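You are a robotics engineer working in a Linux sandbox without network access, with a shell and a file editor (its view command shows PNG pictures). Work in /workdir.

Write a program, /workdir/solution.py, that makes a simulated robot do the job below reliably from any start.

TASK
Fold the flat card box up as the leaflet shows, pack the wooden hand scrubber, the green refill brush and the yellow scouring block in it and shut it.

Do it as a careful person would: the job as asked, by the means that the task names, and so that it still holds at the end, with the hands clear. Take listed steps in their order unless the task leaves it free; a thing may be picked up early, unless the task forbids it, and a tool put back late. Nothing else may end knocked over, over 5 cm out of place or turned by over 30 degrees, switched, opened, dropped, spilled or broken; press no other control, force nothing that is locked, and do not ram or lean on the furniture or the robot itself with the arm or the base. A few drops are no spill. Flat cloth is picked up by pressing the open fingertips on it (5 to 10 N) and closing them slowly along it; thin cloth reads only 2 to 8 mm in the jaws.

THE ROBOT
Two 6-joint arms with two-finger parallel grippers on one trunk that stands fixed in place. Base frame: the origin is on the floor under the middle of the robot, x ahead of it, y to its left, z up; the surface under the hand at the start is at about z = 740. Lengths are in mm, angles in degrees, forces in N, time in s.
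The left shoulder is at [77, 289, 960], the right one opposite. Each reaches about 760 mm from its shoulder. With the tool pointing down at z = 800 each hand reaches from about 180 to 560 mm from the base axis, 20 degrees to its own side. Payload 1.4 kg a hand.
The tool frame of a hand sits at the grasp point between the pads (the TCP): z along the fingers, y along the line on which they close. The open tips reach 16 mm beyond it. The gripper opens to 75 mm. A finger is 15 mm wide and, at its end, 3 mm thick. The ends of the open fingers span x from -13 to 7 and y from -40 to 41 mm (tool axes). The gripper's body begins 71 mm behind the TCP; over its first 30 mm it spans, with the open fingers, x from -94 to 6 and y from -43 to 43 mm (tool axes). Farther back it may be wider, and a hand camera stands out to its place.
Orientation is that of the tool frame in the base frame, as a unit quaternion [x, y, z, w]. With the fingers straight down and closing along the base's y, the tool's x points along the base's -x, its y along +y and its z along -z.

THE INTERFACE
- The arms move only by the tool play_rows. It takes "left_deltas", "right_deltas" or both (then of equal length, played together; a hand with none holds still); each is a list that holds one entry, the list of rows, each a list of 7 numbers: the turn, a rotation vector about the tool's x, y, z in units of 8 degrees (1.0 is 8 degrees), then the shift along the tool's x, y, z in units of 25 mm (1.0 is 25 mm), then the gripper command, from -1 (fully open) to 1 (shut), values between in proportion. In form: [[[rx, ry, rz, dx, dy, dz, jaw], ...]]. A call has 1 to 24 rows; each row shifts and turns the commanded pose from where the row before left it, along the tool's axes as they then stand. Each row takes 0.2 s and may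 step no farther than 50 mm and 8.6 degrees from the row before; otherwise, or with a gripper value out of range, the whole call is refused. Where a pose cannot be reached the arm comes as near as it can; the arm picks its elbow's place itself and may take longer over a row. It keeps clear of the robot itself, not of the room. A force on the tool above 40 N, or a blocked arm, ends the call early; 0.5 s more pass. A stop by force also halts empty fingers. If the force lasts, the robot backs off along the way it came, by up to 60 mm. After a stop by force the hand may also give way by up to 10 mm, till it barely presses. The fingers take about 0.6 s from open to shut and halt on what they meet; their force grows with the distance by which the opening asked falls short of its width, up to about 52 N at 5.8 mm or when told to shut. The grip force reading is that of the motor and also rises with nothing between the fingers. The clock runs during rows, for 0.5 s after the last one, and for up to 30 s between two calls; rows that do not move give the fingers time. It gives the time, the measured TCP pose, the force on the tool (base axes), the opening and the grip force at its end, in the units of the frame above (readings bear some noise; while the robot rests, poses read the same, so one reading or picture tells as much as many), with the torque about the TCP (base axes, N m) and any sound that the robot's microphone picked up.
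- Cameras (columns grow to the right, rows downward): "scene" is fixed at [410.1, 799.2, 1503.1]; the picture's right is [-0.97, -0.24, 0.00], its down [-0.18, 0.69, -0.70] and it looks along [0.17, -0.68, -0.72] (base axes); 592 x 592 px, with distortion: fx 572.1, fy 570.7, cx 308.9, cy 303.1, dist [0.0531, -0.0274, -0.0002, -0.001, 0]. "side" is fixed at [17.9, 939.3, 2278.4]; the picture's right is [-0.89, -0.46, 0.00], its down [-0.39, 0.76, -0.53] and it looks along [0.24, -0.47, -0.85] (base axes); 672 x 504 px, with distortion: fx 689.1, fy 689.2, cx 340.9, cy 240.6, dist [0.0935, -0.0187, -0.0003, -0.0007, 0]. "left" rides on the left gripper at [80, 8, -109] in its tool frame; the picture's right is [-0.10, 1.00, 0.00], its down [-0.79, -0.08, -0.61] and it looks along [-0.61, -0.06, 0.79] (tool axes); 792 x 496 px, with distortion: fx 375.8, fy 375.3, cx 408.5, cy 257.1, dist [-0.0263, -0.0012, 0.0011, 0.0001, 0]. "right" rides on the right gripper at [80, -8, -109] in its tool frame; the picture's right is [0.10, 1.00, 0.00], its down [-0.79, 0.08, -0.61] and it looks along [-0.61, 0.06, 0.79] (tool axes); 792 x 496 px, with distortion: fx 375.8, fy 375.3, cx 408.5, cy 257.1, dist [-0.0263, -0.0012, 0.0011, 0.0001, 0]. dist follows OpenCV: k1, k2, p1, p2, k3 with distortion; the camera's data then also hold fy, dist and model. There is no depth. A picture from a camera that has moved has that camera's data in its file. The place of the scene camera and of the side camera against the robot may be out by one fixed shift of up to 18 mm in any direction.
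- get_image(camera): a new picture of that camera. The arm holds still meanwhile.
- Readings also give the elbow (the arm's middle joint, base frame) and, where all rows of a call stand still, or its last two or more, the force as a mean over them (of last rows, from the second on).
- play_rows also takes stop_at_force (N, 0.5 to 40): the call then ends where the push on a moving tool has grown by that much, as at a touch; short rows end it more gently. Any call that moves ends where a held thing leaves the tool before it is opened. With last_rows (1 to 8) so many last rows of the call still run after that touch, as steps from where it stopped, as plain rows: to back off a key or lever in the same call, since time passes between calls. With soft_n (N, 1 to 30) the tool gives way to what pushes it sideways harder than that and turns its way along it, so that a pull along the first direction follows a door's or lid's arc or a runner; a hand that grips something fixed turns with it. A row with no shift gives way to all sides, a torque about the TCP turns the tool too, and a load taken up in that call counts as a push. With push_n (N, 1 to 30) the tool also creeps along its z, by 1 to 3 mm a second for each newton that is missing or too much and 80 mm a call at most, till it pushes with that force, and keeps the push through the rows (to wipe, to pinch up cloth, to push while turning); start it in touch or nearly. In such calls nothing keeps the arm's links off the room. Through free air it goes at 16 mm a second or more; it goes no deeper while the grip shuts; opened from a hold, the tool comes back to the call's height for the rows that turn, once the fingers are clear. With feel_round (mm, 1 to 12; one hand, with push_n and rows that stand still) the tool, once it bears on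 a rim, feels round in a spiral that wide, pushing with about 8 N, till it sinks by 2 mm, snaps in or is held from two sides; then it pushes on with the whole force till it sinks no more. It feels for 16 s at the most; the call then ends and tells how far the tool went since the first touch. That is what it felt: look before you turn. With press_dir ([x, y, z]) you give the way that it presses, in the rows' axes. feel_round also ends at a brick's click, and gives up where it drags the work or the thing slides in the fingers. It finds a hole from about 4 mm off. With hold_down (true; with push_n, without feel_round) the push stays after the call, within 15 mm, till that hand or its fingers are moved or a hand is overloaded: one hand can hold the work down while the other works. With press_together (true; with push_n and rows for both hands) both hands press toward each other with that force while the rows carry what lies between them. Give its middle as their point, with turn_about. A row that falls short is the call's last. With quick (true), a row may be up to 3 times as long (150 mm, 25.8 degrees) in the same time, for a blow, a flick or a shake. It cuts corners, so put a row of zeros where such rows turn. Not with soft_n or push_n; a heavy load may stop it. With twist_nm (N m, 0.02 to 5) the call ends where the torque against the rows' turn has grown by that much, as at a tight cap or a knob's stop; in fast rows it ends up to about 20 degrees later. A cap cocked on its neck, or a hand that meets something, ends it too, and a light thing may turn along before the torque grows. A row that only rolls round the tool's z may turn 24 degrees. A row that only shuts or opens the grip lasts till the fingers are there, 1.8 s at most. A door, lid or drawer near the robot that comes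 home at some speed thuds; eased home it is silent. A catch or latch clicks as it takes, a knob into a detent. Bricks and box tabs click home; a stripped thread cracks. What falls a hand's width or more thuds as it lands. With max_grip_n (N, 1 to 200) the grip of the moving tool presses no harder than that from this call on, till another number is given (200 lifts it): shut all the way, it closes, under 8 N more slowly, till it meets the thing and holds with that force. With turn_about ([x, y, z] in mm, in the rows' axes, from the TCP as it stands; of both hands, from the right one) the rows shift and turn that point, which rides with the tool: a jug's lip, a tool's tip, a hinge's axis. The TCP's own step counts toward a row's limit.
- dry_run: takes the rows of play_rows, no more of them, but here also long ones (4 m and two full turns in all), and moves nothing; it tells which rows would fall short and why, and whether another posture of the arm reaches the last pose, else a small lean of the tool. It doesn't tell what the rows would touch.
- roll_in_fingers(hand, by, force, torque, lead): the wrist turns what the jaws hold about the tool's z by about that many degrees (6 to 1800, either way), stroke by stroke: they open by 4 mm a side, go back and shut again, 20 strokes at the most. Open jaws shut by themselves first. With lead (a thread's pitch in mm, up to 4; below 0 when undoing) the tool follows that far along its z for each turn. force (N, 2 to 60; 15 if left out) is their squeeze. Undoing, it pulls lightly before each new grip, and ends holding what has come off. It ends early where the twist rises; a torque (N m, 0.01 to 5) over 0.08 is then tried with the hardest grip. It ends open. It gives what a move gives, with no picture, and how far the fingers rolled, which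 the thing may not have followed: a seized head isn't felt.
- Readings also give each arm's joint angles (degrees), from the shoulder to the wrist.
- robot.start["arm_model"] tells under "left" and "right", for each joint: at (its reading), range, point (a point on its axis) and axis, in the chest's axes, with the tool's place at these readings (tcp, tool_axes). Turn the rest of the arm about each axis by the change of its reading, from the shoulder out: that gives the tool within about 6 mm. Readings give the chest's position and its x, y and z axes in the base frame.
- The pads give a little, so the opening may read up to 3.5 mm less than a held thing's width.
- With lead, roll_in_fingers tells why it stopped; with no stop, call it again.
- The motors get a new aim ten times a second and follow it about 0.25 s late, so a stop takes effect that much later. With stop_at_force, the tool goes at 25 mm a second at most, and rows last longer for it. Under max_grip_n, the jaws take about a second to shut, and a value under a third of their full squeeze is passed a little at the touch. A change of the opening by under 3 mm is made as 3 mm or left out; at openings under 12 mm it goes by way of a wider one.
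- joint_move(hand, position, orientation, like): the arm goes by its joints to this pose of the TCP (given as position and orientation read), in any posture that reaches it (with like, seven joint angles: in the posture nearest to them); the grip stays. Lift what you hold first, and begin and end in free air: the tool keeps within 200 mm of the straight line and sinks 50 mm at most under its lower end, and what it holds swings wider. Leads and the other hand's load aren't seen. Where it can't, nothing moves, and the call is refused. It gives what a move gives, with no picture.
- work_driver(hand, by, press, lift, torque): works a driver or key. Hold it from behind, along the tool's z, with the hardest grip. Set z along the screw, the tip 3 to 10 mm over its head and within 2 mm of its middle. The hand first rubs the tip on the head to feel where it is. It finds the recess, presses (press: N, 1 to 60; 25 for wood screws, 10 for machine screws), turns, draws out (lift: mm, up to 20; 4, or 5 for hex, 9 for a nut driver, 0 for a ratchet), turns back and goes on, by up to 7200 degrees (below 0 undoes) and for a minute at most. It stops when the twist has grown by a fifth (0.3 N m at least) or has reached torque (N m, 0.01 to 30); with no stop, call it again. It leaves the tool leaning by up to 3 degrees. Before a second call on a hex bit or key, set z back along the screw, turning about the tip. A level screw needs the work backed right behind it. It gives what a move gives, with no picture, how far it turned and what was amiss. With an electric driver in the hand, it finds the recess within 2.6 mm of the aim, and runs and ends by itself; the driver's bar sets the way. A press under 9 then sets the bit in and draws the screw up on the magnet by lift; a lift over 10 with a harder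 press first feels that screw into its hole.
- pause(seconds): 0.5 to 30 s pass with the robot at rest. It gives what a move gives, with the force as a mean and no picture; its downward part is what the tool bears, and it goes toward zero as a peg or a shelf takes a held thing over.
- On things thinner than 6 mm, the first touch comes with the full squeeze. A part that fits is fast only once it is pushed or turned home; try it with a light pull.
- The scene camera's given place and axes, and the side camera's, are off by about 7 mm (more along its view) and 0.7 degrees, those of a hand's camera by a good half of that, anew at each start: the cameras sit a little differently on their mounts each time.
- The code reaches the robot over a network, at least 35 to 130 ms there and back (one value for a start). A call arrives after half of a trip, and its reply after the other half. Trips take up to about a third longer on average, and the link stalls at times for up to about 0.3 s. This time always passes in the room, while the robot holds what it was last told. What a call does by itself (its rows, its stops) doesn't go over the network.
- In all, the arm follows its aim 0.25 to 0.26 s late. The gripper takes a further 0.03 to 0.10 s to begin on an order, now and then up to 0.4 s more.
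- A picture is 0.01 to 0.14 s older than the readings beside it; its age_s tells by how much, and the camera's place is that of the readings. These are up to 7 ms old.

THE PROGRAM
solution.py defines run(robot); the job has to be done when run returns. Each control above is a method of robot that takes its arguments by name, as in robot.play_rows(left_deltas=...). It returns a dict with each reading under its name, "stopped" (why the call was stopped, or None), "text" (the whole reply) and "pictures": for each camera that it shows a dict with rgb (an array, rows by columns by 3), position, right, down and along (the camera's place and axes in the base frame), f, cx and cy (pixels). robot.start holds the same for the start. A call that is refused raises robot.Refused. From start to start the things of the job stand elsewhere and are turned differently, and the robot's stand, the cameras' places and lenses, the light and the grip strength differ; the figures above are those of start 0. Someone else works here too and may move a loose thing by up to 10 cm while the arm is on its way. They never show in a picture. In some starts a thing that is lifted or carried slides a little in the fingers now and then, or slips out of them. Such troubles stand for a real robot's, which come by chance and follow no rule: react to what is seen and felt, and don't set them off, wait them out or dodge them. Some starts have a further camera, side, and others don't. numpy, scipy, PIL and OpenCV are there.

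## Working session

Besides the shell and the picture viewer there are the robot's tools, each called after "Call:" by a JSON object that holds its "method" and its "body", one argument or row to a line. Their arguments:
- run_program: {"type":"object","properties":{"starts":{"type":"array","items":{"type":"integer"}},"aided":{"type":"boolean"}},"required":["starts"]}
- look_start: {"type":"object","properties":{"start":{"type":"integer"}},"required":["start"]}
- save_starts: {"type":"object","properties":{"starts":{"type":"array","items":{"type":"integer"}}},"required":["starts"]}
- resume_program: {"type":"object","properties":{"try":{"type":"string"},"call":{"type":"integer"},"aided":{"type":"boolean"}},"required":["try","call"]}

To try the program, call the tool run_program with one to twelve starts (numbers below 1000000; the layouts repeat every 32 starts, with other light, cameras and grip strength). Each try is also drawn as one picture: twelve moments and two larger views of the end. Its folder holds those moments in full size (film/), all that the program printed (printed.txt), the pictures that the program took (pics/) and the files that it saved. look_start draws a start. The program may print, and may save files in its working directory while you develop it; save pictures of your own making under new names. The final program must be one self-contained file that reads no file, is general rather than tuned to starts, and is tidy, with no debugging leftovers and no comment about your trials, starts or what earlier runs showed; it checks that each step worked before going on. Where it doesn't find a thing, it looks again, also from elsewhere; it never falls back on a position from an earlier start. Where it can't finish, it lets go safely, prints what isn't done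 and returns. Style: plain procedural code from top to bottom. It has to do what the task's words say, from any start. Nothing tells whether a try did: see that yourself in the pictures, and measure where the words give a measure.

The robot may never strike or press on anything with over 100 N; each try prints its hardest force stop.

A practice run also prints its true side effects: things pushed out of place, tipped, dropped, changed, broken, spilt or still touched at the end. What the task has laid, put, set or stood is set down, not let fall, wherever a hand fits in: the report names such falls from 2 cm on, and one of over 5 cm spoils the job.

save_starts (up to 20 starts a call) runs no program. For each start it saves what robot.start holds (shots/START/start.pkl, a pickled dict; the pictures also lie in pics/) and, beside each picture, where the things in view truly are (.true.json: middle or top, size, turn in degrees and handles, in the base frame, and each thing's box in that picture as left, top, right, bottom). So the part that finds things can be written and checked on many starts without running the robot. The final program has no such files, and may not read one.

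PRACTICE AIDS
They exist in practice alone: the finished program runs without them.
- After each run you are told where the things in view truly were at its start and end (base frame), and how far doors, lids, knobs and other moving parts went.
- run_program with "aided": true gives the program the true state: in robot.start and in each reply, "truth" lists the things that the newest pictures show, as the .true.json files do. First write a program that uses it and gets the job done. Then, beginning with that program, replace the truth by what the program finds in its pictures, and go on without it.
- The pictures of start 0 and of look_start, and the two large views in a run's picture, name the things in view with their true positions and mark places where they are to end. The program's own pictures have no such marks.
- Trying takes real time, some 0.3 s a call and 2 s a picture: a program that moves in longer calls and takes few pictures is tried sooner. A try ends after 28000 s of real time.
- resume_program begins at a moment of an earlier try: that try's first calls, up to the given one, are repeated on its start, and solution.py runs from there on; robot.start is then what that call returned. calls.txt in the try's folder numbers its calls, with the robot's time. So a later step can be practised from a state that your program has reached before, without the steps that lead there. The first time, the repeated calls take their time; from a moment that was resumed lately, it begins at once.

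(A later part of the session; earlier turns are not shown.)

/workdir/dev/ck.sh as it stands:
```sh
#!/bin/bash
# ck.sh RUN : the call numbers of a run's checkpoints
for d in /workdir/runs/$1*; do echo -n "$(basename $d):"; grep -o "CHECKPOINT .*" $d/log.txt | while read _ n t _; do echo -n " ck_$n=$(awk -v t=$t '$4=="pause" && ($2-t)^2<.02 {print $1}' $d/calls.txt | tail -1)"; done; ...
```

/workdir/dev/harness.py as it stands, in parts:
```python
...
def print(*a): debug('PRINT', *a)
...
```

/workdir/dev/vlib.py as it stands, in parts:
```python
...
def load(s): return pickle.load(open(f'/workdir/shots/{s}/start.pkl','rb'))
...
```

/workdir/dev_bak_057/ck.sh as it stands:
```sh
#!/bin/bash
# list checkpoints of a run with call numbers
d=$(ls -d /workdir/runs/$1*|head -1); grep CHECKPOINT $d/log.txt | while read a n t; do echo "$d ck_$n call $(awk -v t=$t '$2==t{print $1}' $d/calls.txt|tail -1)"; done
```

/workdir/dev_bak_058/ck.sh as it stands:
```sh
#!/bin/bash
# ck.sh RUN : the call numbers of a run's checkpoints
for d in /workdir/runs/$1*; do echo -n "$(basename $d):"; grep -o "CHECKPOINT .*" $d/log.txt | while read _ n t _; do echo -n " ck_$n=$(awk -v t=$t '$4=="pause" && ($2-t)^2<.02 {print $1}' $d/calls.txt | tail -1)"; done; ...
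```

```bash
cd /workdir/runs; for s in 16 37 32 41; do echo "=== $s"; sed -n '/CHECKPOINT 8/,/CHECKPOINT 9/p' 061_start$s/log.txt | cut -c1-170 | head -70; done
```

```text
=== 16
CHECKPOINT 8 1491.0 real 2114 cpu 125 ['232776', '211728']
spot yellow scouring block 0 0
spot yellow scouring block 0.75 [488.3 -66. ]
spot yellow scouring block 0.97 [488.6 -63.3]
== pack yellow scouring block right [-9.5 -0.7 35.8  1.9] -0.02
  glance at yellow scouring block 0.96 [0.6 0.1] 0.33636264875166944
    grip 44.7 tip [ 122.9 -156.4    5.6] F [-0.  1.  0.]
  ODD None stopped in row 5 (right hand): the held thing left the tool; the commanded pose is now the measured one []
PRINT the yellow scouring block has slipped from the fingers
  #77 look 0.90 at 391 108 -8 err [-5.3  0.3 -0.5] LS=90 RS=90 LF=86(90) RF=89 LB=91(87) RB=91 FW=90 WT=84(81) IW=96 BW=37 LID=19 FL=45 LW=86(89) RW=89
== lid 0 left [-6.3  0.9  0.8] [  0.    0.1   0.1 -29.8] -0.49
  #78 look 0.91 at 390 109 -8 err [-5.8  0.9 -0.2] LS=90 RS=90 LF=86(90) RF=89 LB=91(87) RB=91 FW=90 WT=84(81) IW=96 BW=36(39) LID=21(18) FL=44 LW=87 RW=89
spot green refill brush 0 0
spot green refill brush 0.92 [ 515.3 -146.8]
== pack green refill brush right [-22.7  -0.8  -1.8  67.5] -0.08
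  glance at green refill brush 0.63 [ 0.5 87.3] -160.84903083762174
    grip 0.0 tip [ 171.6 -214.8   18.7] F [-5. -2. 18.]
PRINT the green refill brush is not between the fingers
  #79 look 0.91 at 390 108 -8 err [-6.4  0.5 -0.2] LS=90 RS=90 LF=86(90) RF=89 LB=91(87) RB=91 FW=90 WT=84(81) IW=96 BW=36 LID=20(18) FL=44 LW=88 RW=88
== lid 0 left [-6.1  0.1  0.7] [  0.    0.1   0.1 -29.8] -0.48
  #80 look 0.89 at 391 108 -8 err [-5.5  0.5 -0.2] LS=90 RS=90 LF=86(90) RF=89 LB=91(87) RB=91 FW=90 WT=84(81) IW=96 BW=36 LID=20 FL=44 LW=88 RW=87(90)
spot green refill brush 0 0
spot green refill brush 0.75 [ 537.5 -123.1]
spot green refill brush 0.95 [ 539.1 -119.9]
== pack green refill brush right [-22.7   0.7  11.7  62.7] -0.08
  glance at green refill brush 0.93 [-0.   1.6] 47.0512796178629
    grip 42.9 tip [ 184.8 -199.2   12.6] F [-4. -3.  1.]
  #81 glance right 31/40 at 391 108 -9 err [-5.2 -0.  -0.6]
    set down, gap 42.9 tip [26.9 35.  14.5] F [-5. -7.  5.]
    packed err [-5.3 -0.  -0.7] LB=87 WT=81 RW=90 tip [25.6 31.9 71.3] F [-2. -2. -3.]
spot wooden hand scrubber 0 0
spot wooden hand scrubber 0.75 [440.8   4.5]
spot wooden hand scrubber 0.94 [ 540.7 -224.4]
== pack wooden hand scrubber right [-14.3   1.7  -3.4   3.6] -0.04
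  glance at wooden hand scrubber 0.72 [ 4.2 -2.1] -1.0368414246249567
    grip 31.1 tip [ 201.4 -302.    12.4] F [-1.  1.  1.]
  ODD None stopped in row 12 (right hand): the held thing left the tool; the commanded pose is now the measured one []
PRINT the wooden hand scrubber has slipped from the fingers
  #83 look 0.93 at 391 107 -8 err [-5.1 -0.1 -0.5] LS=90 RS=90 LF=86(90) RF=89 LB=91(87) RB=91 FW=90 WT=84(81) IW=96 BW=36 LID=21(18) FL=44 LW=88 RW=87
== lid 0 left [-6.2  0.9  0.4] [  0.    0.1   0.1 -29.8] -0.48
  #84 look 0.89 at 391 109 -8 err [-5.8  0.9 -0.1] LS=90 RS=90 LF=86(90) RF=89 LB=91(87) RB=91 FW=90 WT=84(81) IW=96 BW=36 LID=20(18) FL=44 LW=87 RW=87
spot wooden hand scrubber 0 0
spot wooden hand scrubber 0.61 [464.7  56.4]
spot wooden hand scrubber 0.47 [399.6  23.9]
spot wooden hand scrubber 0.58 [329.9 185.5]
spot wooden hand scrubber 0.58 [468.3  63.5]
spot wooden hand scrubber 0.61 [326.7 186.7]
spot wooden hand scrubber 0.58 [ 206.4 -182.2]
spot wooden hand scrubber 0.38 [ 202.6 -335.9]
spot wooden hand scrubber 0.71 [456.2   8.6]
spot wooden hand scrubber 0.55 [ 180.4 -227.5]
spot wooden hand scrubber 0.67 [364.9  26.3]
PRINT the wooden hand scrubber was not found
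  #85 look 0.92 at 391 109 -8 err [-5.1  1.6 -0.4] LS=90 RS=90 LF=86(90) RF=89 LB=91(87) RB=91 FW=90 WT=84(81) IW=96 BW=37 LID=19 FL=44 LW=88 RW=88
== lid 0 left [-6.1  0.5  2.5] [  0.    0.1   0.1 -29.8] -0.56
  #86 look 0.92 at 391 108 -8 err [-5.9  0.2 -0.2] LS=90 RS=90 LF=86(90) RF=89 LB=91(87) RB=91 FW=90 WT=84(81) IW=96 BW=36 LID=20 FL=44 LW=88 RW=89
spot wooden hand scrubber 0 0
spot wooden hand scrubber 0.62 [463.8  56.6]
spot wooden hand scrubber 0.54 [412.6  22.1]
spot wooden hand scrubber 0.57 [339.9 184.3]
spot wooden hand scrubber 0.49 [469.8  66.1]
spot wooden hand scrubber 0.57 [337.2 187.6]
spot wooden hand scrubber 0.58 [ 133.3 -243.8]
spot wooden hand scrubber 0.64 [186.1 218.3]
spot wooden hand scrubber 0.73 [443.6   6.9]
spot wooden hand scrubber 0.57 [ 176.4 -230.5]
spot wooden hand scrubber 0.69 [341.1  30.5]
PRINT the wooden hand scrubber was not found
  #87 look 0.92 at 391 110 -8 err [-5.7  1.7 -0.1] LS=90 RS=90 LF=86(90) RF=89 LB=91(87) RB=91 FW=90 WT=84(81) IW=96 BW=36 LID=21(18) FL=44 LW=90 RW=89
== lid 0 left [-6.1  0.6  0.4] [  0.    0.1   0.1 -29.8] -0.48
=== 37
CHECKPOINT 8 1489.8 real 2132 cpu 111 ['240680', '218684']
spot yellow scouring block 0 0
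spot yellow scouring block 0.97 [529.1 -54.7]
== pack yellow scouring block right [-13.6  -0.5  -0.4 -27.9] -0.03
  glance at yellow scouring block 0.97 [0.2 1. ] 0.8200831823662673
    grip 44.6 tip [ 159.3 -146.6   12.9] F [4. 3. 0.]
  #82 glance right 31/35 at 391 111 -6 err [-0.6 -1.2 -0. ]
    set down, gap 44.6 tip [-41.1   4.   14.4] F [ 1.  2. 11.]
    packed err [-0.8 -1.2 -0. ] LF=90 RF=90 LB=87 RB=91 WT=81 BW=40 LW=93 tip [-41.8   1.7  69.4] F [ 0. -0. -2.]
spot green refill brush 0 0
spot green refill brush 0.92 [ 591.6 -111.6]
== pack green refill brush right [-23.5   0.9  41.7  45.8] -0.09
  glance at green refill brush 0.91 [-0.1  3.7] -42.610008449776664
    grip 43.0 tip [ 225.7 -199.6   11.2] F [-5. -2.  1.]
  #84 glance right 27/40 at 390 110 -5 err [-1.1 -2.4  0.3]
    set down, gap 43.0 tip [29.3 35.1 16.1] F [ 0.  2. 10.]
    packed err [-1.2 -2.5  0.3] RF=90 LB=87 RB=91 WT=81 BW=40 LID=21 tip [26.9 32.1 69.4] F [-1. -2. -2.]
spot wooden hand scrubber 0 0
spot wooden hand scrubber 0.61 [ 655.4 -164.3]
spot wooden hand scrubber 0.7 [ 655.  -167.6]
spot wooden hand scrubber 0.6 [317.6 182.5]
spot wooden hand scrubber 0.72 [382.4 407.7]
spot wooden hand scrubber 0.54 [483.2 147.6]
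spot wooden hand scrubber 0.93 [ 653. -170.]
== pack wooden hand scrubber right [-33.1  -5.5 -20.6  54.3] -0.25
  glance at wooden hand scrubber 0.61 [ -2.4 -10.9] -5.661140467017472
    grip 23.2 tip [ 292.6 -249.9   18.9] F [ 5.  1. -2.]
PRINT the wooden hand scrubber has slipped from the fingers
  #86 look 0.90 at 389 112 -6 err [-2.4 -0.6 -0.6] LS=90 RS=90 LF=84(90) RF=85(90) LB=90(87) RB=95 FW=90 WT=84(81) IW=96 BW=39 LID=21 FL=46 LW=91 RW=90
== lid 0 left [-3.3  0.9  0.5] [  0.    0.1   0.1 -29.8] -0.47
  #87 look 0.94 at 389 115 -6 err [-2.9  2.5 -0.5] LS=90 RS=90 LF=84(90) RF=85(90) LB=90(87) RB=95 FW=90 WT=84(81) IW=96 BW=39 LID=21 FL=46 LW=91 RW=91
spot wooden hand scrubber 0 0
spot wooden hand scrubber 0.92 [412.8  85.9]
== pack wooden hand scrubber left [ -6.3  -3.6 -21.8  55.7] -0.04
  glance at wooden hand scrubber 0.66 [146.1 188.9] 53.23624414042148
    grip 31.3 tip [ 29.7 -26.   10.4] F [-1. -0.  0.]
  ODD None stopped in row 6 (left hand): the held thing left the tool; the commanded pose is now the measured one []
PRINT the wooden hand scrubber has slipped from the fingers
  #88 look 0.94 at 389 113 -6 err [-2.8 -0.3 -0.3] LS=90 RS=90 LF=84(90) RF=85 LB=90(87) RB=95 FW=90 WT=84(81) IW=96 BW=39 LID=22 FL=45 LW=92 RW=91
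== lid 0 left [-3.   1.   0.9] [  0.    0.1   0.1 -29.8] -0.47
  #89 look 0.91 at 389 115 -6 err [-2.8  1.7 -0.6] LS=90 RS=90 LF=84(90) RF=85 LB=90(87) RB=95 FW=90 WT=84(81) IW=96 BW=38 LID=23 FL=44 LW=96(93) RW=90
spot wooden hand scrubber 0 0
spot wooden hand scrubber 0.85 [401.4 117.5]
== pack wooden hand scrubber left [ -0.3   0.1 -17.5   1.5] -0.0
  glance at wooden hand scrubber 0.76 [ 72.6 -83. ] -7.687459569539577
    grip 44.6 tip [14.7 11.7 16.9] F [-4.  0. 28.]
PRINT the wooden hand scrubber is not between the fingers
  #90 look 0.93 at 389 113 -6 err [-2.7  0.5 -0.2] LS=90 RS=90 LF=84(90) RF=85(90) LB=90(86) RB=95 FW=90 WT=84(81) IW=96 BW=40 LID=20 FL=45 LW=95(93) RW=91
== lid 0 left [-3.1  0.7  0.6] [  0.    0.1   0.1 -29.8] -0.47
  #91 look 0.93 at 388 113 -6 err [-3.6  0.4 -0.4] LS=90 RS=90 LF=84(90) RF=85 LB=90(86) RB=95 FW=90 WT=84(81) IW=96 BW=40 LID=21 FL=45 LW=94 RW=91
spot wooden hand scrubber 0 0
spot wooden hand scrubber 0.75 [409.8 126.1]
spot wooden hand scrubber 0.9 [412.9 124. ]
== pack wooden hand scrubber left [  0.3   0.  -20.1 -24.5] -0.0
  glance at wooden hand scrubber 0.76 [ 62.6 -90.9] 0.5441729272044129
    grip 47.1 tip [28.7 18.8 16.9] F [-2. -1. 26.]
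PRINT the wooden hand scrubber is not between the fingers
  #92 look 0.92 at 397 121 -4 err [-2.7  0.6 -0.3] LS=90 RS=90 LF=84(90) RF=85(90) LB=90(86) RB=95 FW=90 WT=84(81) IW=96 BW=37 LID=21 FL=45 LW=91 RW=91
== lid 0 left [-2.7  0.9  0.4] [  0.    0.1   0.1 -29.8] -0.47
  #93 look 0.88 at 397 120 -4 err [-2.5  0.4 -0.4] LS=90 RS=90 LF=84(90) RF=85(90) LB=90(86) RB=95 FW=90 WT=84(81) IW=96 BW=36 LID=22 FL=46 LW=94 RW=90
spot wooden hand scrubber 0 0
spot wooden hand scrubber 0.75 [421.3 137. ]
spot wooden hand scrubber 0.86 [421.8 136.2]
== pack wooden hand scrubber left [ 0.3 -0.  16.5 -2.2] -0.0
  glance at wooden hand scrubber 0.74 [ 64.  -92.7] 1.9546191574627223
    grip 48.8 tip [26.9 23.7 17.1] F [-4. -1. 26.]
PRINT the wooden hand scrubber is not between the fingers
  #94 look 0.93 at 398 124 -4 err [-3.4  1.1 -0.3] LS=90 RS=90 LF=84(90) RF=85 LB=90(86) RB=95 FW=90 WT=84(81) IW=96 BW=35 LID=20 FL=45 LW=95 RW=91
== lid 0 left [-3.3  0.6 -0.1] [  0.    0.1   0.1 -29.8] -0.67
  #95 look 0.86 at 399 123 -3 err [-2.3  0.1 -0.1] LS=90 RS=90 LF=84(90) RF=85(90) LB=90(86) RB=95 FW=90 WT=84(81) IW=96 BW=34 LID=22 FL=45 LW=95 RW=89
=== 32
CHECKPOINT 8 1548.3 real 2238 cpu 95 ['228644', '210064']
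spot yellow scouring block 0 0
spot yellow scouring block 0.97 [ 513.6 -241.5]
== pack yellow scouring block right [-10.2  -0.4 180.   11. ] -0.02
  glance at yellow scouring block 0.98 [6.2 2.2] 0.014776147262065076
    grip 44.8 tip [ 175.9 -335.9   10.1] F [-0.  1.  0.]
  #85 glance right 36/44 at 385 114 -7 err [-3.7 -3.3  0.2]
    set down, gap 44.8 tip [-42.    3.4  12.7] F [2. 3. 8.]
    packed err [-3.7 -3.4  0.3] LF=90 LB=89 RB=88 WT=87 IW=92 tip [-42.3  -0.9  68.2] F [-0. -1. -2.]
spot green refill brush 0 0
spot green refill brush 0.94 [ 427.3 -232.9]
== pack green refill brush right [-23.2   0.1  20.6  50.3] -0.08
  glance at green refill brush 0.9 [1.6 3.2] -43.44798135000871
    grip 43.2 tip [  86.4 -337.8   13. ] F [-1.  1. -0.]
  #87 glance right 38/55 at 387 114 -6 err [-2.2 -3.6  0.3]
    set down, gap 43.2 tip [26.2 33.8 15.2] F [-2. -2.  9.]
    packed err [-2.4 -3.6  0.3] LB=89 RB=88 WT=87 IW=92 tip [26.8 31.1 70.9] F [-2. -3. -2.]
spot wooden hand scrubber 0 0
spot wooden hand scrubber 0.95 [ 343.6 -218.4]
== pack wooden hand scrubber right [ -11.7    4.5 -171.   -22.8] -0.07
  glance at wooden hand scrubber 0.95 [4.3 8.3] 179.54421357139472
    grip 31.3 tip [  -0.7 -326.8   11. ] F [-1.  0.  0.]
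  #89 glance right 42/53 at 383 115 -7 err [-6.1 -3.1  0.1]
    set down, gap 31.3 tip [ 35.  -19.3  12.7] F [-4. -7.  4.]
    packed err [-6.1 -3.1  0.1] LF=90 LB=89 RB=88 WT=87 IW=92 tip [ 33.3 -24.   69.7] F [-3. -3. -3.]
CHECKPOINT 9 1699.9 real 2419 cpu 99 ['228644', '210064']
=== 41
CHECKPOINT 8 1539.3 real 2178 cpu 121 ['232496', '211388']
spot yellow scouring block 0 0
spot yellow scouring block 0.98 [ 322.6 -119.9]
== pack yellow scouring block left [ -3.2   0.2 180.  162.9] -0.0
  glance at yellow scouring block 0.97 [ 1.1 -0.7] -1.0563508038298086
    grip 44.8 tip [ -37.3 -242.9    7.9] F [-0. -1.  5.]
  #77 glance left 72/75 at 392 115 -7 err [8.7 1.4 0.5]
    set down, gap 44.8 tip [-43.2   3.9   5. ] F [ 1. -1.  7.]
    packed err [7.5 1.2 0.5] LF=90 RF=90 RB=90 WT=80 IW=99 tip [-43.1   5.6  72.3] F [-0.  1. -3.]
spot green refill brush 0 0
spot green refill brush 0.92 [ 412.1 -102.2]
== pack green refill brush left [-12.8  -0.  -56.7  57.2] -0.03
  glance at green refill brush 0.97 [ 4.5 -2.1] 84.76173174758821
    grip 47.9 tip [  56.3 -218.7    9.6] F [-6.  6.  0.]
  #79 glance left 35/53 at 392 112 -7 err [ 7.7 -1.4  0.3]
    set down, gap 47.9 tip [22.3 34.8  6. ] F [-2.  1.  6.]
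    packed err [5.9 0.  0.4] RF=90 RB=90 WT=80 IW=99 tip [23.3 34.1 72.8] F [-0.  0. -2.]
spot wooden hand scrubber 0 0
spot wooden hand scrubber 0.68 [499.7 -87.1]
spot wooden hand scrubber 0.79 [500.4 -90.8]
spot wooden hand scrubber 0.93 [492.5 -93.7]
== pack wooden hand scrubber right [-16.1   1.3 -50.8 -55.6] -0.04
  glance at wooden hand scrubber 0.71 [12.6  3.5] -0.9112076288729557
    grip 27.7 tip [ 130.7 -187.6   12. ] F [-3. -3.  4.]
  ODD None stopped in row 6 (right hand): the held thing left the tool; the commanded pose is now the measured one []
PRINT the wooden hand scrubber has slipped from the fingers
  #81 look 0.92 at 397 112 -8 err [10.3  0.2 -0. ] LS=90 RS=90 LF=87(90) RF=86(90) LB=86 RB=94 FW=90 WT=84(80) IW=96(99) BW=36 LID=22(20) FL=46 LW=90 RW=100
== lid 0 left [-7.7  0.2  1.2] [  0.    0.1   0.1 -29.8] -0.5
  #82 look 0.92 at 398 113 -8 err [11.1  0.8  0.2] LS=90 RS=90 LF=87(90) RF=86 LB=86 RB=94 FW=90 WT=84(80) IW=96(99) BW=37 LID=21 FL=45 LW=88(91) RW=100
spot wooden hand scrubber 0 0
spot wooden hand scrubber 0.95 [486.3 -93.2]
== pack wooden hand scrubber right [-17.4   1.4  62.  -17.9] -0.05
  glance at wooden hand scrubber 0.81 [1.4 2.5] 0.6679840499905734
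    grip 31.2 tip [ 119.2 -189.1   12.5] F [3. 2. 0.]
  #83 glance right 42/53 at 396 111 -8 err [ 9.6 -0.6  0.1]
    set down, gap 31.2 tip [ 35.6 -20.4  13.1] F [-3. -6.  7.]
    packed err [ 9.6 -0.6  0.1] LF=90 RF=90 RB=90 WT=80 IW=99 tip [ 35.6 -22.6  69.4] F [-0. -1. -2.]
CHECKPOINT 9 1771.2 real 2445 cpu 131 ['232496', '211396']
```

```bash
cd /workdir/runs; sed -n '/CHECKPOINT 3/,$p' 061_start35/log.txt | cut -c1-200 | head -60; cd ../dev; ./ck.sh 061; cat mk0.py
```

```text
CHECKPOINT 3 706.9 real 951 cpu 67 ['231852', '210488']
  in place front wall -8.46
  place [380 200   0] -2.79
  place [380 200 -16] -2.32
  place [340 200   0] -2.32
  place [420 200   0] -4.73
  place [400 220  16] -6.12
  place [420 200 -16] -2.83
  place [360 240  -8] -3.73
  place [400 240  -8] -3.78
  place [440 200  16] -8.02
  place [340 220 -24] -4.6
  route [ 380.5  156.7 -103.1] [380 200 -16] [-2.3 37.8  6.2] [60. 65. 60. 60. 65. 48. 29. 20. 20. 20. 20. 20.]
  carry left right side [30.  -0.2 -0.1 -0.5] 4 -0.0
  #35 glance left 77/81 at 383 155 -103 err [-1.3  3.1  0.4]
 [0N 2.0] [0N 2.0] [0N 2.0] [0N 2.0] [0N 2.0] [0N 2.0]    led tip [95.2 -1.3 31.3] F [-5. -1.  0.]
  #36 look 0.94 at 379 196 -16 err [-2.8  3.2  0.4] LS=88 RS=93 LF=81(84) RF=86 LB=91(86) RB=92(89)
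PRINT the front wall is out of reach
  #37 look 0.94 at 379 196 -15 err [-2.5  3.5  0.6] LS=87 RS=93 LF=80(84) RF=86 LB=91(86) RB=92(89)
  in place front wall -2.34
  place [380 200   0] -2.79
  place [380 200 -16] -2.31
  place [340 200   0] -2.33
  place [420 200   0] -4.74
  place [400 220  16] -6.12
  place [420 200 -16] -2.79
  place [360 240  -8] -3.74
  place [400 240  -8] -3.88
  place [440 200  16] -8.02
  place [340 220 -24] -4.6
PRINT the front wall is out of reach
  #38 look 0.93 at 380 196 -15 err [-2.3  3.2  0.6] LS=87 RS=93 LF=81(84) RF=86 LB=91(86) RB=92
  in place front wall -2.34
  place [380 200   0] -2.79
  place [380 200 -16] -2.31
  place [340 200   0] -2.32
  place [420 200   0] -4.74
  place [400 220  16] -6.12
  place [420 200 -16] -2.8
  place [360 240  -8] -3.74
  place [400 240  -8] -3.85
  place [440 200  16] -8.02
  place [340 220 -24] -4.6
PRINT the front wall is out of reach
  #39 look 0.93 at 381 196 -16 err [-0.4  3.5  0.1] LS=88 RS=93 LF=82 RF=86 LB=89(86) RB=92(89)
  in place front wall -2.43
  place [380 200   0] -2.79
  place [380 200 -16] -2.32
  place [340 200   0] -2.32
  place [420 200   0] -4.73
  place [400 220  16] -6.12
  place [420 200 -16] -2.81
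  place [360 240  -8] -3.75
  place [400 240  -8] -3.85
  place [440 200  16] -8.01
  place [340 220 -24] -4.6
  route [381.3 196.  -15.7] [380 200 -16] [0.2 6.8 0. ] [20. 20. 20. 25. 25. 25. 25. 25. 25. 20. 20. 20.]
  carry left left side [30.  -0.2 -0.1 -0.8] 2 -0.0
  #40 glance left 51/57 at 378 197 -15 err [-3.4  4.   0.6]
 [1N 2.0] [1N 2.0]    led tip [-97.4   0.7  31.7] F [ 2.  1. -0.]
061_start10: ck_0=49 ck_1=237 ck_2=404 ck_3=440 ck_4=549 ck_5=602 ck_6=797 ck_7=842 ck_8=884 ck_9=1003 ck_10=1097
061_start16: ck_0=47 ck_1=245 ck_2=421 ck_3=456 ck_4=558 ck_5=591 ck_6=754 ck_7=806 ck_8=849
061_start18: ck_0=48 ck_1=201 ck_2=439 ck_3=473 ck_4=651 ck_5=765
061_start23: ck_0=50 ck_1=195 ck_2=332 ck_3=369 ck_4=483 ck_5=516
061_start25: ck_0=48 ck_1=278 ck_2=415 ck_3=450 ck_4=564 ck_5=614
061_start28: ck_0=45 ck_1=178 ck_2=363 ck_3=401 ck_4=518 ck_5=548 ck_6=713 ck_7=766 ck_8=807 ck_9=912 ck_10=1000
061_start32: ck_0=46 ck_1=292 ck_2=440 ck_3=474 ck_4=644 ck_5=677 ck_6=828 ck_7=883 ck_8=927 ck_9=1024 ck_10=1118
061_start35: ck_0=51 ck_1=200 ck_2=358 ck_3=391
061_start37: ck_0=52 ck_1=198 ck_2=354 ck_3=387 ck_4=569 ck_5=619 ck_6=774 ck_7=823 ck_8=865
061_start40: ck_0=48 ck_1=254 ck_2=421 ck_3=441 ck_4=557 ck_5=591 ck_6=846 ck_7=894 ck_8=934 ck_9=1037 ck_10=1132
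061_start41: ck_0=48 ck_1=166 ck_2=354 ck_3=388 ck_4=506 ck_5=563 ck_6=760 ck_7=814 ck_8=855 ck_9=997 ck_10=1089
061_start6: ck_0=43 ck_1=219 ck_2=368 ck_3=401 ck_4=510 ck_5=593 ck_6=733 ck_7=785 ck_8=826 ck_9=917 ck_10=1012
# synthetic checkpoints 0 for all layouts, from the start pictures and the truth
exec(open('/workdir/dev/off.py').read())
import os
from vlib import truth, boxpose
ims=[]
EDGES=[262,150,215,170,170,328,215,150,170,245,262,222,222,200,278,170,228,262,170,170,160,170,170,290,175,262,172,160,290,298,272,285]
for n in range(32):
    st=pickle.load(open(f'/workdir/shots/{n}/start.pkl','rb')); T=truth(n)
    S.update(attempt=0,clicks=0,clutter=[],edge=0,loose=set(),unsure=[],seated=False,packed={})
    for h in HANDS: S[h]=dict(cal=np.zeros(12),load=np.zeros(6),gap=75)
    read(st)
    for h in HANDS: S[h].update(command=S[h]['q'],mount=inv(read_pose(h))@camera_pose(st['pictures'][h]))
    x,y,yaw=boxpose(T); S['box']=dict(FLAT,tip=0.,x=x,y=y,yaw=np.degrees(yaw))
    for name in ITEMS: S[name]=shift([*T[name]['centre'][:2],744])@rz(T[name]['yaw'])
    views=[make_view(p,camera_pose(p)) for p in st['pictures'].values()]
    survey(views); S['edge']=EDGES[n]
    seen=np.zeros(GRID.shape[:2],bool)
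    for v in views[:]:
        if v['rgb'].shape[1]<790: seen|=sample(v['open'],pixels(v,GRID))>.99
    bare=(S['clutter'][0][1]>0); bare=distance_transform_edt(~bare)<=1.01
    near=distance_transform_edt(~footprint(S['box']))*5
    bare|=(distance_transform_edt(seen)<4)&(GRID[...,0]<640)&(np.abs(GRID[...,1])<450); bare|=near<22; bare|=(GRID[...,0]<420)&(np.abs(GRID[...,1]-75)<380)
    C=np.array([S[k][:3,3] for k in ITEMS]); u=np.linalg.svd(C-C.mean(0))[2][0]
    t=T.get('grey order tray'); F=shift([*t['centre'][:2],740])@rz(t['yaw']) if t else shift(C.mean(0))@rz(atand(u[1],u[0])+90)
    X=np.abs(apply(inv(F),GRID)); bare&=~((X[...,0]<66)&(X[...,1]<144))
    low=np.min([norm(GRID-S[name][:3,3]) for name in ITEMS],0)<140
    S['clutter']=[(height,np.maximum(distance_transform_edt(free)*5-5,0)) for height,free in ((26,bare),(60,bare|low))]
    os.makedirs(f'/workdir/runs/syn_start{n}',exist_ok=True)
    pickle.dump({k:v for k,v in S.items() if k!='reply'},open(f'/workdir/runs/syn_start{n}/ck_0.pkl','wb'))
    a,b=[c[1]>0 for c in S['clutter']]
    im=np.zeros(a.shape+(3,),np.uint8); im[b]=(0,120,200); im[a]=(90,90,90); im[footprint(S['box'])]=(255,255,255); im[GRID[...,0]<S['edge']]//=2
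    im=np.ascontiguousarray(im[::-1,::-1]); cv2.putText(im,'%d e%d'%(n,S['edge']),(4,16),0,.5,(0,255,0),1); ims.append(im)
cv2.imwrite('/tmp/maps.png',np.vstack([np.hstack(ims[i:i+6]+[ims[0]*0]*(6-len(ims[i:i+6]))) for i in range(0,32,6)]))
```

```bash
cd /workdir/runs; ls 061_start16 | grep -v '^[sv][0-9]' | head -30; cat 061_start41/printed.txt | tail; tail -5 061_start16/calls.txt; grep -n "held thing" 061_start*/log.txt | wc -l; for s in 10 28 6 40; do echo "=== $s"; sed -n '/CHECKPOINT 8/,/CHECKPOINT 9/p' 061_start$s/log.txt | cut -c1-150 | grep -v "^spot" | head -40; done
```

```text
calls.txt
ck_0.pkl
ck_1.pkl
ck_2.pkl
ck_3.pkl
ck_4.pkl
ck_5.pkl
ck_6.pkl
ck_7.pkl
ck_8.pkl
film
film.png
log.txt
pics
printed.txt
solution.py
1273 2201.9 s get_image
1274 2203.6 s play_rows
1275 2204.8 s play_rows
1276 2208.0 s play_rows
1277 2213.3 s play_rows
26
=== 10
CHECKPOINT 8 1542.5 real 2175 cpu 100 ['226856', '203680']
== pack green refill brush right [-22.7   0.2 -51.6  67. ] -0.08
  glance at green refill brush 0.93 [1.9 2.1] -53.0416765952535
    grip 46.8 tip [ 205.7 -251.8    5.4] F [ 0. -0.  3.]
  #79 glance right 38/43 at 394 114 -7 err [10.1 -7.2 -1.4]
    set down, gap 46.9 tip [24.1 31.3  7.6] F [ 0. -1.  6.]
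    packed err [10.1 -7.2 -1.3] RF=90 WT=80 IW=99 tip [25.7 30.9 66.9] F [-1. -0. -2.]
== pack wooden hand scrubber right [-14.7   0.9   8.9   7.5] -0.04
  glance at wooden hand scrubber 0.92 [2.5 6.9] 179.61178900685323
    grip 31.3 tip [ 123.9 -249.3   10.2] F [-4. -2.  2.]
  #81 glance right 43/49 at 390 114 -6 err [ 5.7 -6.3 -0.5]
    set down, gap 31.3 tip [ 35.5 -19.7  11.5] F [-0. -3.  8.]
    packed err [ 5.7 -6.3 -0.5] LF=90 RF=90 WT=80 IW=99 tip [ 32.4 -23.4  68.5] F [-1. -2. -2.]
== pack yellow scouring block right [-45.   -9.  133.6  81.2] -1.79
  shove ['right', array([-24.4,  -3.8, -98.4])] -0.08
    shoved err [ 5.7 -6.2 -0.5] LF=90 RF=90 WT=80 IW=99 tip [ 240.7 -250.3    8.9] F [ 6.  1. -2.]
== pack yellow scouring block right [-14.4  -0.1  56.1 -48. ] -0.03
  glance at yellow scouring block 0.96 [0.8 2. ] 0.38313970124568447
    grip 44.4 tip [ 225.2 -225.2   17. ] F [1. 1. 2.]
  #84 glance right 48/51 at 394 114 -6 err [10.  -6.5 -0.6]
    set down, gap 44.4 tip [-41.3   4.3  17.9] F [ 0.  1. 10.]
    packed err [ 9.8 -6.6 -0.6] LF=90 RF=90 WT=80 IW=99 tip [-42.8   1.2  69.4] F [-0. -0. -3.]
CHECKPOINT 9 1729.9 real 2392 cpu 108 ['226856', '203680']
=== 28
CHECKPOINT 8 1409.1 real 2057 cpu 114 ['222296', '217940']
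== pack yellow scouring block right [-11.7  -0.4  87.4  12.2] -0.02
  glance at yellow scouring block 0.94 [4.1 5.2] 1.3751784515479162
    grip 44.7 tip [  22.2 -299.6   10.9] F [-0.  0. -1.]
  #70 glance right 48/52 at 395 113 -8 err [-1.1  1.8  1.3]
    set down, gap 44.7 tip [-40.8   5.4  14.2] F [1. 4. 8.]
    packed err [-1.8  1.1  1.5] RF=90 LB=87 RB=88 WT=80 IW=99 tip [-42.1   1.6  69.8] F [-0. -2. -3.]
== pack green refill brush left [-22.3  -0.6   6.3  52.9] -0.08
  glance at green refill brush 0.75 [12.1  1.2] -46.22067098875192
    grip 46.6 tip [  74.4 -241.5   12.8] F [1. 2. 1.]
  #72 glance left 31/49 at 397 114 -8 err [-0.3  2.5  1. ]
    set down, gap 46.6 tip [25.1 32.9  8.4] F [ 0. -1.  8.]
    packed err [-0.3  2.5  1. ] RF=90 LB=87 RB=88 WT=80 IW=99 LID=25 tip [26.8 33.5 73.6] F [ 1.  0. -2.]
== pack wooden hand scrubber right [-17.1   1.2 -65.7  -4.6] -0.05
  glance at wooden hand scrubber 0.7 [6.5 1.5] 0.04406909222886612
    grip 31.1 tip [ 126.5 -175.2   10.4] F [-3. -2.  2.]
  #74 glance right 38/62 at 394 113 -8 err [-3.3  1.4  1. ]
    set down, gap 31.1 tip [ 35.2 -18.7  12.4] F [1. 3. 8.]
    packed err [-3.3  1.4  1. ] RF=90 LB=87 RB=88 WT=80 IW=99 tip [ 33.9 -23.6  69. ] F [-0. -1. -3.]
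CHECKPOINT 9 1576.9 real 2248 cpu 119 ['222296', '217944']
=== 6
CHECKPOINT 8 1492.1 real 2151 cpu 97 ['224936', '206624']
== pack yellow scouring block right [ -9.6  -0.1  72.  -31.4] -0.01
  glance at yellow scouring block 0.97 [5.7 0.6] 0.16424769631350603
    grip 44.7 tip [  70.8 -389.8    9.8] F [-1.  0. -0.]
  #73 glance right 50/53 at 388 116 -6 err [ 5.9 -4.1  0.4]
    set down, gap 44.7 tip [-41.7   4.6  13.8] F [ 1.  4. 10.]
    packed err [ 5.7 -4.1  0.4] LF=90 WT=81 tip [-41.9   2.   65.1] F [-2. -2. -3.]
== pack green refill brush right [-23.3  -0.3  11.2  66.1] -0.08
  glance at green refill brush 0.9 [0.6 2.3] 103.20909096831988
    grip 41.4 tip [ 144.9 -400.2    9.8] F [2. 0. 0.]
  #75 glance right 37/41 at 389 114 -7 err [ 6.9 -6.  -0.3]
    set down, gap 41.4 tip [26.6 34.7 13.5] F [-1. -1.  6.]
    packed err [ 6.9 -6.  -0.3] WT=81 tip [25.9 30.9 64.9] F [-0. -0. -2.]
== pack wooden hand scrubber right [-15.6   1.5  -4.3 -67. ] -0.04
  glance at wooden hand scrubber 0.94 [3.2 8.2] 0.1021156228563929
    grip 31.2 tip [ 235.3 -405.1   11.1] F [ 1.  1. -1.]
  #77 glance right 48/57 at 385 114 -6 err [ 3.4 -6.2  0.2]
    set down, gap 31.2 tip [ 35.  -20.5  11.7] F [-3. -4.  6.]
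    packed err [ 3.4 -6.2  0.2] LF=90 WT=81 tip [ 35.3 -21.5  68.3] F [ 3.  4. -1.]
CHECKPOINT 9 1646.1 real 2332 cpu 102 ['224936', '206632']
=== 40
CHECKPOINT 8 1620.7 real 2295 cpu 131 ['232764', '210476']
== pack yellow scouring block left [  -0.    -0.1 -174.8 -177. ] -0.0
  glance at yellow scouring block 0.96 [ 0.8 -0.1] -1.7153680908799402
    grip 44.7 tip [   1.7 -189.4    7.8] F [-2.  1.  4.]
  #85 glance left 50/65 at 389 113 -8 err [-9.8 -2.7  0.1]
    set down, gap 44.7 tip [-41.8   4.5   4. ] F [ 1. -1.  6.]
    packed err [-9.9 -2.7  0.1] RF=90 RB=88 WT=81 BW=39 tip [-41.5   5.   70.5] F [-0.  0. -2.]
== pack green refill brush left [-18.4   0.2 -96.9  46. ] -0.05
  glance at green refill brush 0.96 [ 4.3 -6.3] -98.7863146593164
    grip 47.5 tip [  85.  -224.8   11.1] F [-1.  1.  5.]
  #87 glance left 31/49 at 392 111 -8 err [-7.  -4.8  0.8]
    set down, gap 47.5 tip [23.9 35.1  5.7] F [ 0. -0.  6.]
    packed err [-8.4 -3.2  1. ] RF=90 RB=88 WT=81 LID=20 tip [25.8 33.  72.9] F [-0.  0. -2.]
== pack wooden hand scrubber right [-18.1   1.8  13.3 -50.3] -0.06
  glance at wooden hand scrubber 0.7 [8.5 4.8] 0.23855265440582915
    grip 31.2 tip [ 159.1 -247.6    9. ] F [-5. -1.  0.]
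  #89 glance right 46/59 at 392 110 -8 err [-8.3 -4.4  0.6]
    set down, gap 31.2 tip [ 33.2 -20.7  11.1] F [-0.  1.  6.]
    packed err [-8.3 -4.4  0.6] RF=90 RB=88 WT=81 tip [ 34.7 -23.9  70.1] F [-1. -1. -2.]
CHECKPOINT 9 1782.3 real 2492 cpu 136 ['232764', '210492']
```

```bash
cd /workdir/runs; ls 061_start41/pics | tail -30; cat 061_start41/pics/$(ls 061_start41/pics | grep json | tail -1); cat ../dev/draw.py; cat ../dev/vlib.py; cat ../dev/mock.py; python3 - <<'E'
import json
T=json.load(open('/workdir/shots/9/pics/000_scene.true.json'))
for t in (T if isinstance(T,list) else T['things']):
    if 'box' not in t['name']: print(t)
E
```

```text
883_left.json
883_left.png
915_left.json
915_left.png
916_right.json
916_right.png
919_right.json
919_right.png
922_left.json
922_left.png
938_left.json
938_left.png
952_left.json
952_left.png
954_right.json
954_right.png
957_left.json
957_left.png
974_left.json
974_left.png
988_left.json
988_left.png
990_right.json
990_right.png
992_right.json
992_right.png
994_right.json
994_right.png
997_right.json
997_right.png
{"position": [449.6, 19.8, 896.1], "right": [0.9508, 0.3073, -0.038], "down": [0.2102, -0.5502, 0.8081], "along": [0.2274, -0.7764, -0.5878], "f": 375.8, "cx": 408.5, "cy": 257.1, "fy": 375.3, "dist": [-0.0263, -0.0012, 0.0011, 0.0001, 0], "model": "radial", "age_s": 0.098}def overlay(view,box,pose=None):
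    v=dict(view,pose=view['pose'] if pose is None else pose)
    im=(255*(v['rgb'][...,::-1]/255.)**.75).astype(np.uint8); im[v['open']<.5]//=2; im=np.ascontiguousarray(im)
    _,_,X,ac,outer=box_edges(v,box)
    for p,o in zip(pixels(v,X),outer): cv2.circle(im,(int(p[0]*8),int(p[1]*8)),10,(0,0,255) if o else (255,255,0),-1,cv2.LINE_AA,3)
    return im
def sheet(ims,cols=3,w=600,path='/tmp/a.png'):
    ims=[cv2.resize(i,(w,int(i.shape[0]*w/i.shape[1])),interpolation=cv2.INTER_AREA) for i in ims]
    h=max(i.shape[0] for i in ims); W=np.zeros((h*((len(ims)+cols-1)//cols),w*min(cols,len(ims)),3),np.uint8)
    for k,im in enumerate(ims): W[k//cols*h:k//cols*h+im.shape[0],k%cols*w:k%cols*w+w]=im
    cv2.imwrite(path,W)
import json,glob,pickle,numpy as np,cv2
def load(s): return pickle.load(open(f'/workdir/shots/{s}/start.pkl','rb'))
def truth(s):
    T={}
    for f in glob.glob(f'/workdir/shots/{s}/pics/*.true.json'):
        for t in json.load(open(f))['things']: T[t['name']]=t
    return T
def boxpose(T):
    b=T['flat card box']; c=np.array(b['centre'][:2])
    P=[np.array(T['flat card box '+n][k][:2])-c for n in ['front wall','wall top','inner wall','back wall','lid','lid flap'] if 'flat card box '+n in T for k in ('pivot','centre')]
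    u=np.linalg.svd(np.array(P))[2][0]
    y0=np.radians(b['yaw']); ey=np.array([-np.sin(y0),np.cos(y0)])
    if u@ey<0:u=-u
    return c[0],c[1],np.arctan2(-u[0],u[1])
def proj(p,X):
    R=np.array([p['right'],p['down'],p['along']])
    Y=(X-np.array(p['position']))@R.T
    x=Y[...,0]/Y[...,2];y=Y[...,1]/Y[...,2]
    k1,k2,p1,p2,k3=p.get('dist',[0]*5)
    r2=x*x+y*y; g=1+k1*r2+k2*r2*r2+k3*r2**3
    xd=x*g+2*p1*x*y+p2*(r2+2*x*x); yd=y*g+p1*(r2+2*y*y)+2*p2*x*y
    return np.stack([p['f']*xd+p['cx'],p.get('fy',p['f'])*yd+p['cy']],-1)
def rect(p,pose,xr=(-180,180),yr=(-220,350),k=2,z=743):
    xs=np.arange(xr[0],xr[1],1/k); ys=np.arange(yr[1],yr[0],-1/k)
    X,Y=np.meshgrid(xs,ys); c,s=np.cos(pose[2]),np.sin(pose[2])
    W=np.stack([pose[0]+c*X-s*Y,pose[1]+s*X+c*Y,np.full_like(X,z)],-1)
    uv=proj(p,W).astype(np.float32)
    return cv2.remap(p['rgb'],uv[...,0],uv[...,1],cv2.INTER_CUBIC)
import sys,pickle,os,numpy as np
from scipy.spatial.transform import Rotation as Rot
class Mock:
    class Refused(Exception): pass
    def __init__(s,n,g):
        s.g=g; s.start=pickle.load(open(f'/workdir/shots/{n}/start.pkl','rb')); s.r=dict(s.start); s.n=0; s.rows=0
        from vlib import truth
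        s.T=list(truth(n).values()); s.start['truth']=s.T; s.c={}
        for h in g['HANDS']:
            s.c[h]=g['shift'](s.r[h+'_position']); s.c[h][:3,:3]=Rot.from_quat(s.r[h+'_orientation']).as_matrix()
        s.q={h:g['ik'](h,s.c[h]) for h in s.c}
    def play_rows(s,**k):
        g=s.g; s.r=dict(s.r); s.n+=1; s.r['stopped']=None
        for h in s.c:
            for row in k.get(h+'_deltas',[[]])[0]:
                row=np.array(row); s.rows+=1; assert np.linalg.norm(row[3:6])<=2 and np.linalg.norm(row[:3])*8<=8.6 and abs(row[6])<=1
                s.c[h]=s.c[h]@g['shift'](row[3:6]*25)@g['turn'](row[:3]*8); q=g['ik'](h,s.c[h])
                if g['margin'](q)<0.01: print('MOCK: limit',h,q.round())
                s.q[h]=np.clip(s.q[h],q-g['FRICTION'],q+g['FRICTION']); s.r[h+'_finger_gap']=(1-row[6])*37.5
            ql=s.q[h]-g['S'].get(h,{}).get('load',0); T=g['fk'](h,ql)
            s.r[h+'_position']=list(T[:3,3]);s.r[h+'_orientation']=list(Rot.from_matrix(T[:3,:3]).as_quat());s.r[h+'_joint angles']=list(np.insert(ql,2,0))
        return s.r
    def mock_sync(s,S):
        for h in s.c: s.c[h]=s.g['fk'](h,S[h]['command']); s.q[h]=S[h]['q']+S[h]['load']
        s.start=s.play_rows()
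    def joint_move(s,**k): return s.r
    def pause(s,seconds): return s.r
    def get_image(s,camera): return dict(pictures=s.start['pictures'],truth=s.T)
if __name__=='__main__':
    os.makedirs('/tmp/mock',exist_ok=True); os.chdir('/tmp/mock'); os.system('rm -f s*.png'); g={}; exec(open('/workdir/solution.py').read(),g); m=Mock(int(sys.argv[1]),g); g['run'](m); print('calls',m.n,'rows',m.rows)
{'name': 'wooden hand scrubber', 'centre': [485.0, -87.0, 754.0], 'size': [80.0, 32.0, 20.0], 'yaw': 104.0, 'tilt': 0, 'foot_top_z': [744.0, 764.0], 'box': [311, 243, 326, 273]}
{'name': 'green refill brush', 'centre': [400.0, -99.0, 754.0], 'size': [49.0, 49.0, 20.0], 'yaw': -80.0, 'tilt': 0, 'foot_top_z': [744.0, 764.0], 'box': [345, 249, 366, 270]}
{'name': 'yellow scouring block', 'centre': [317.0, -116.0, 754.0], 'size': [75.0, 45.0, 20.0], 'yaw': 97.0, 'tilt': 0, 'foot_top_z': [744.0, 764.0], 'box': [383, 248, 396, 260]}
{'name': 'grey order tray', 'centre': [401.0, -102.0, 746.0], 'size': [125.0, 280.0, 12.0], 'yaw': 100.0, 'tilt': 0, 'foot_top_z': [740.0, 752.0], 'box': [294, 239, 391, 283]}
```

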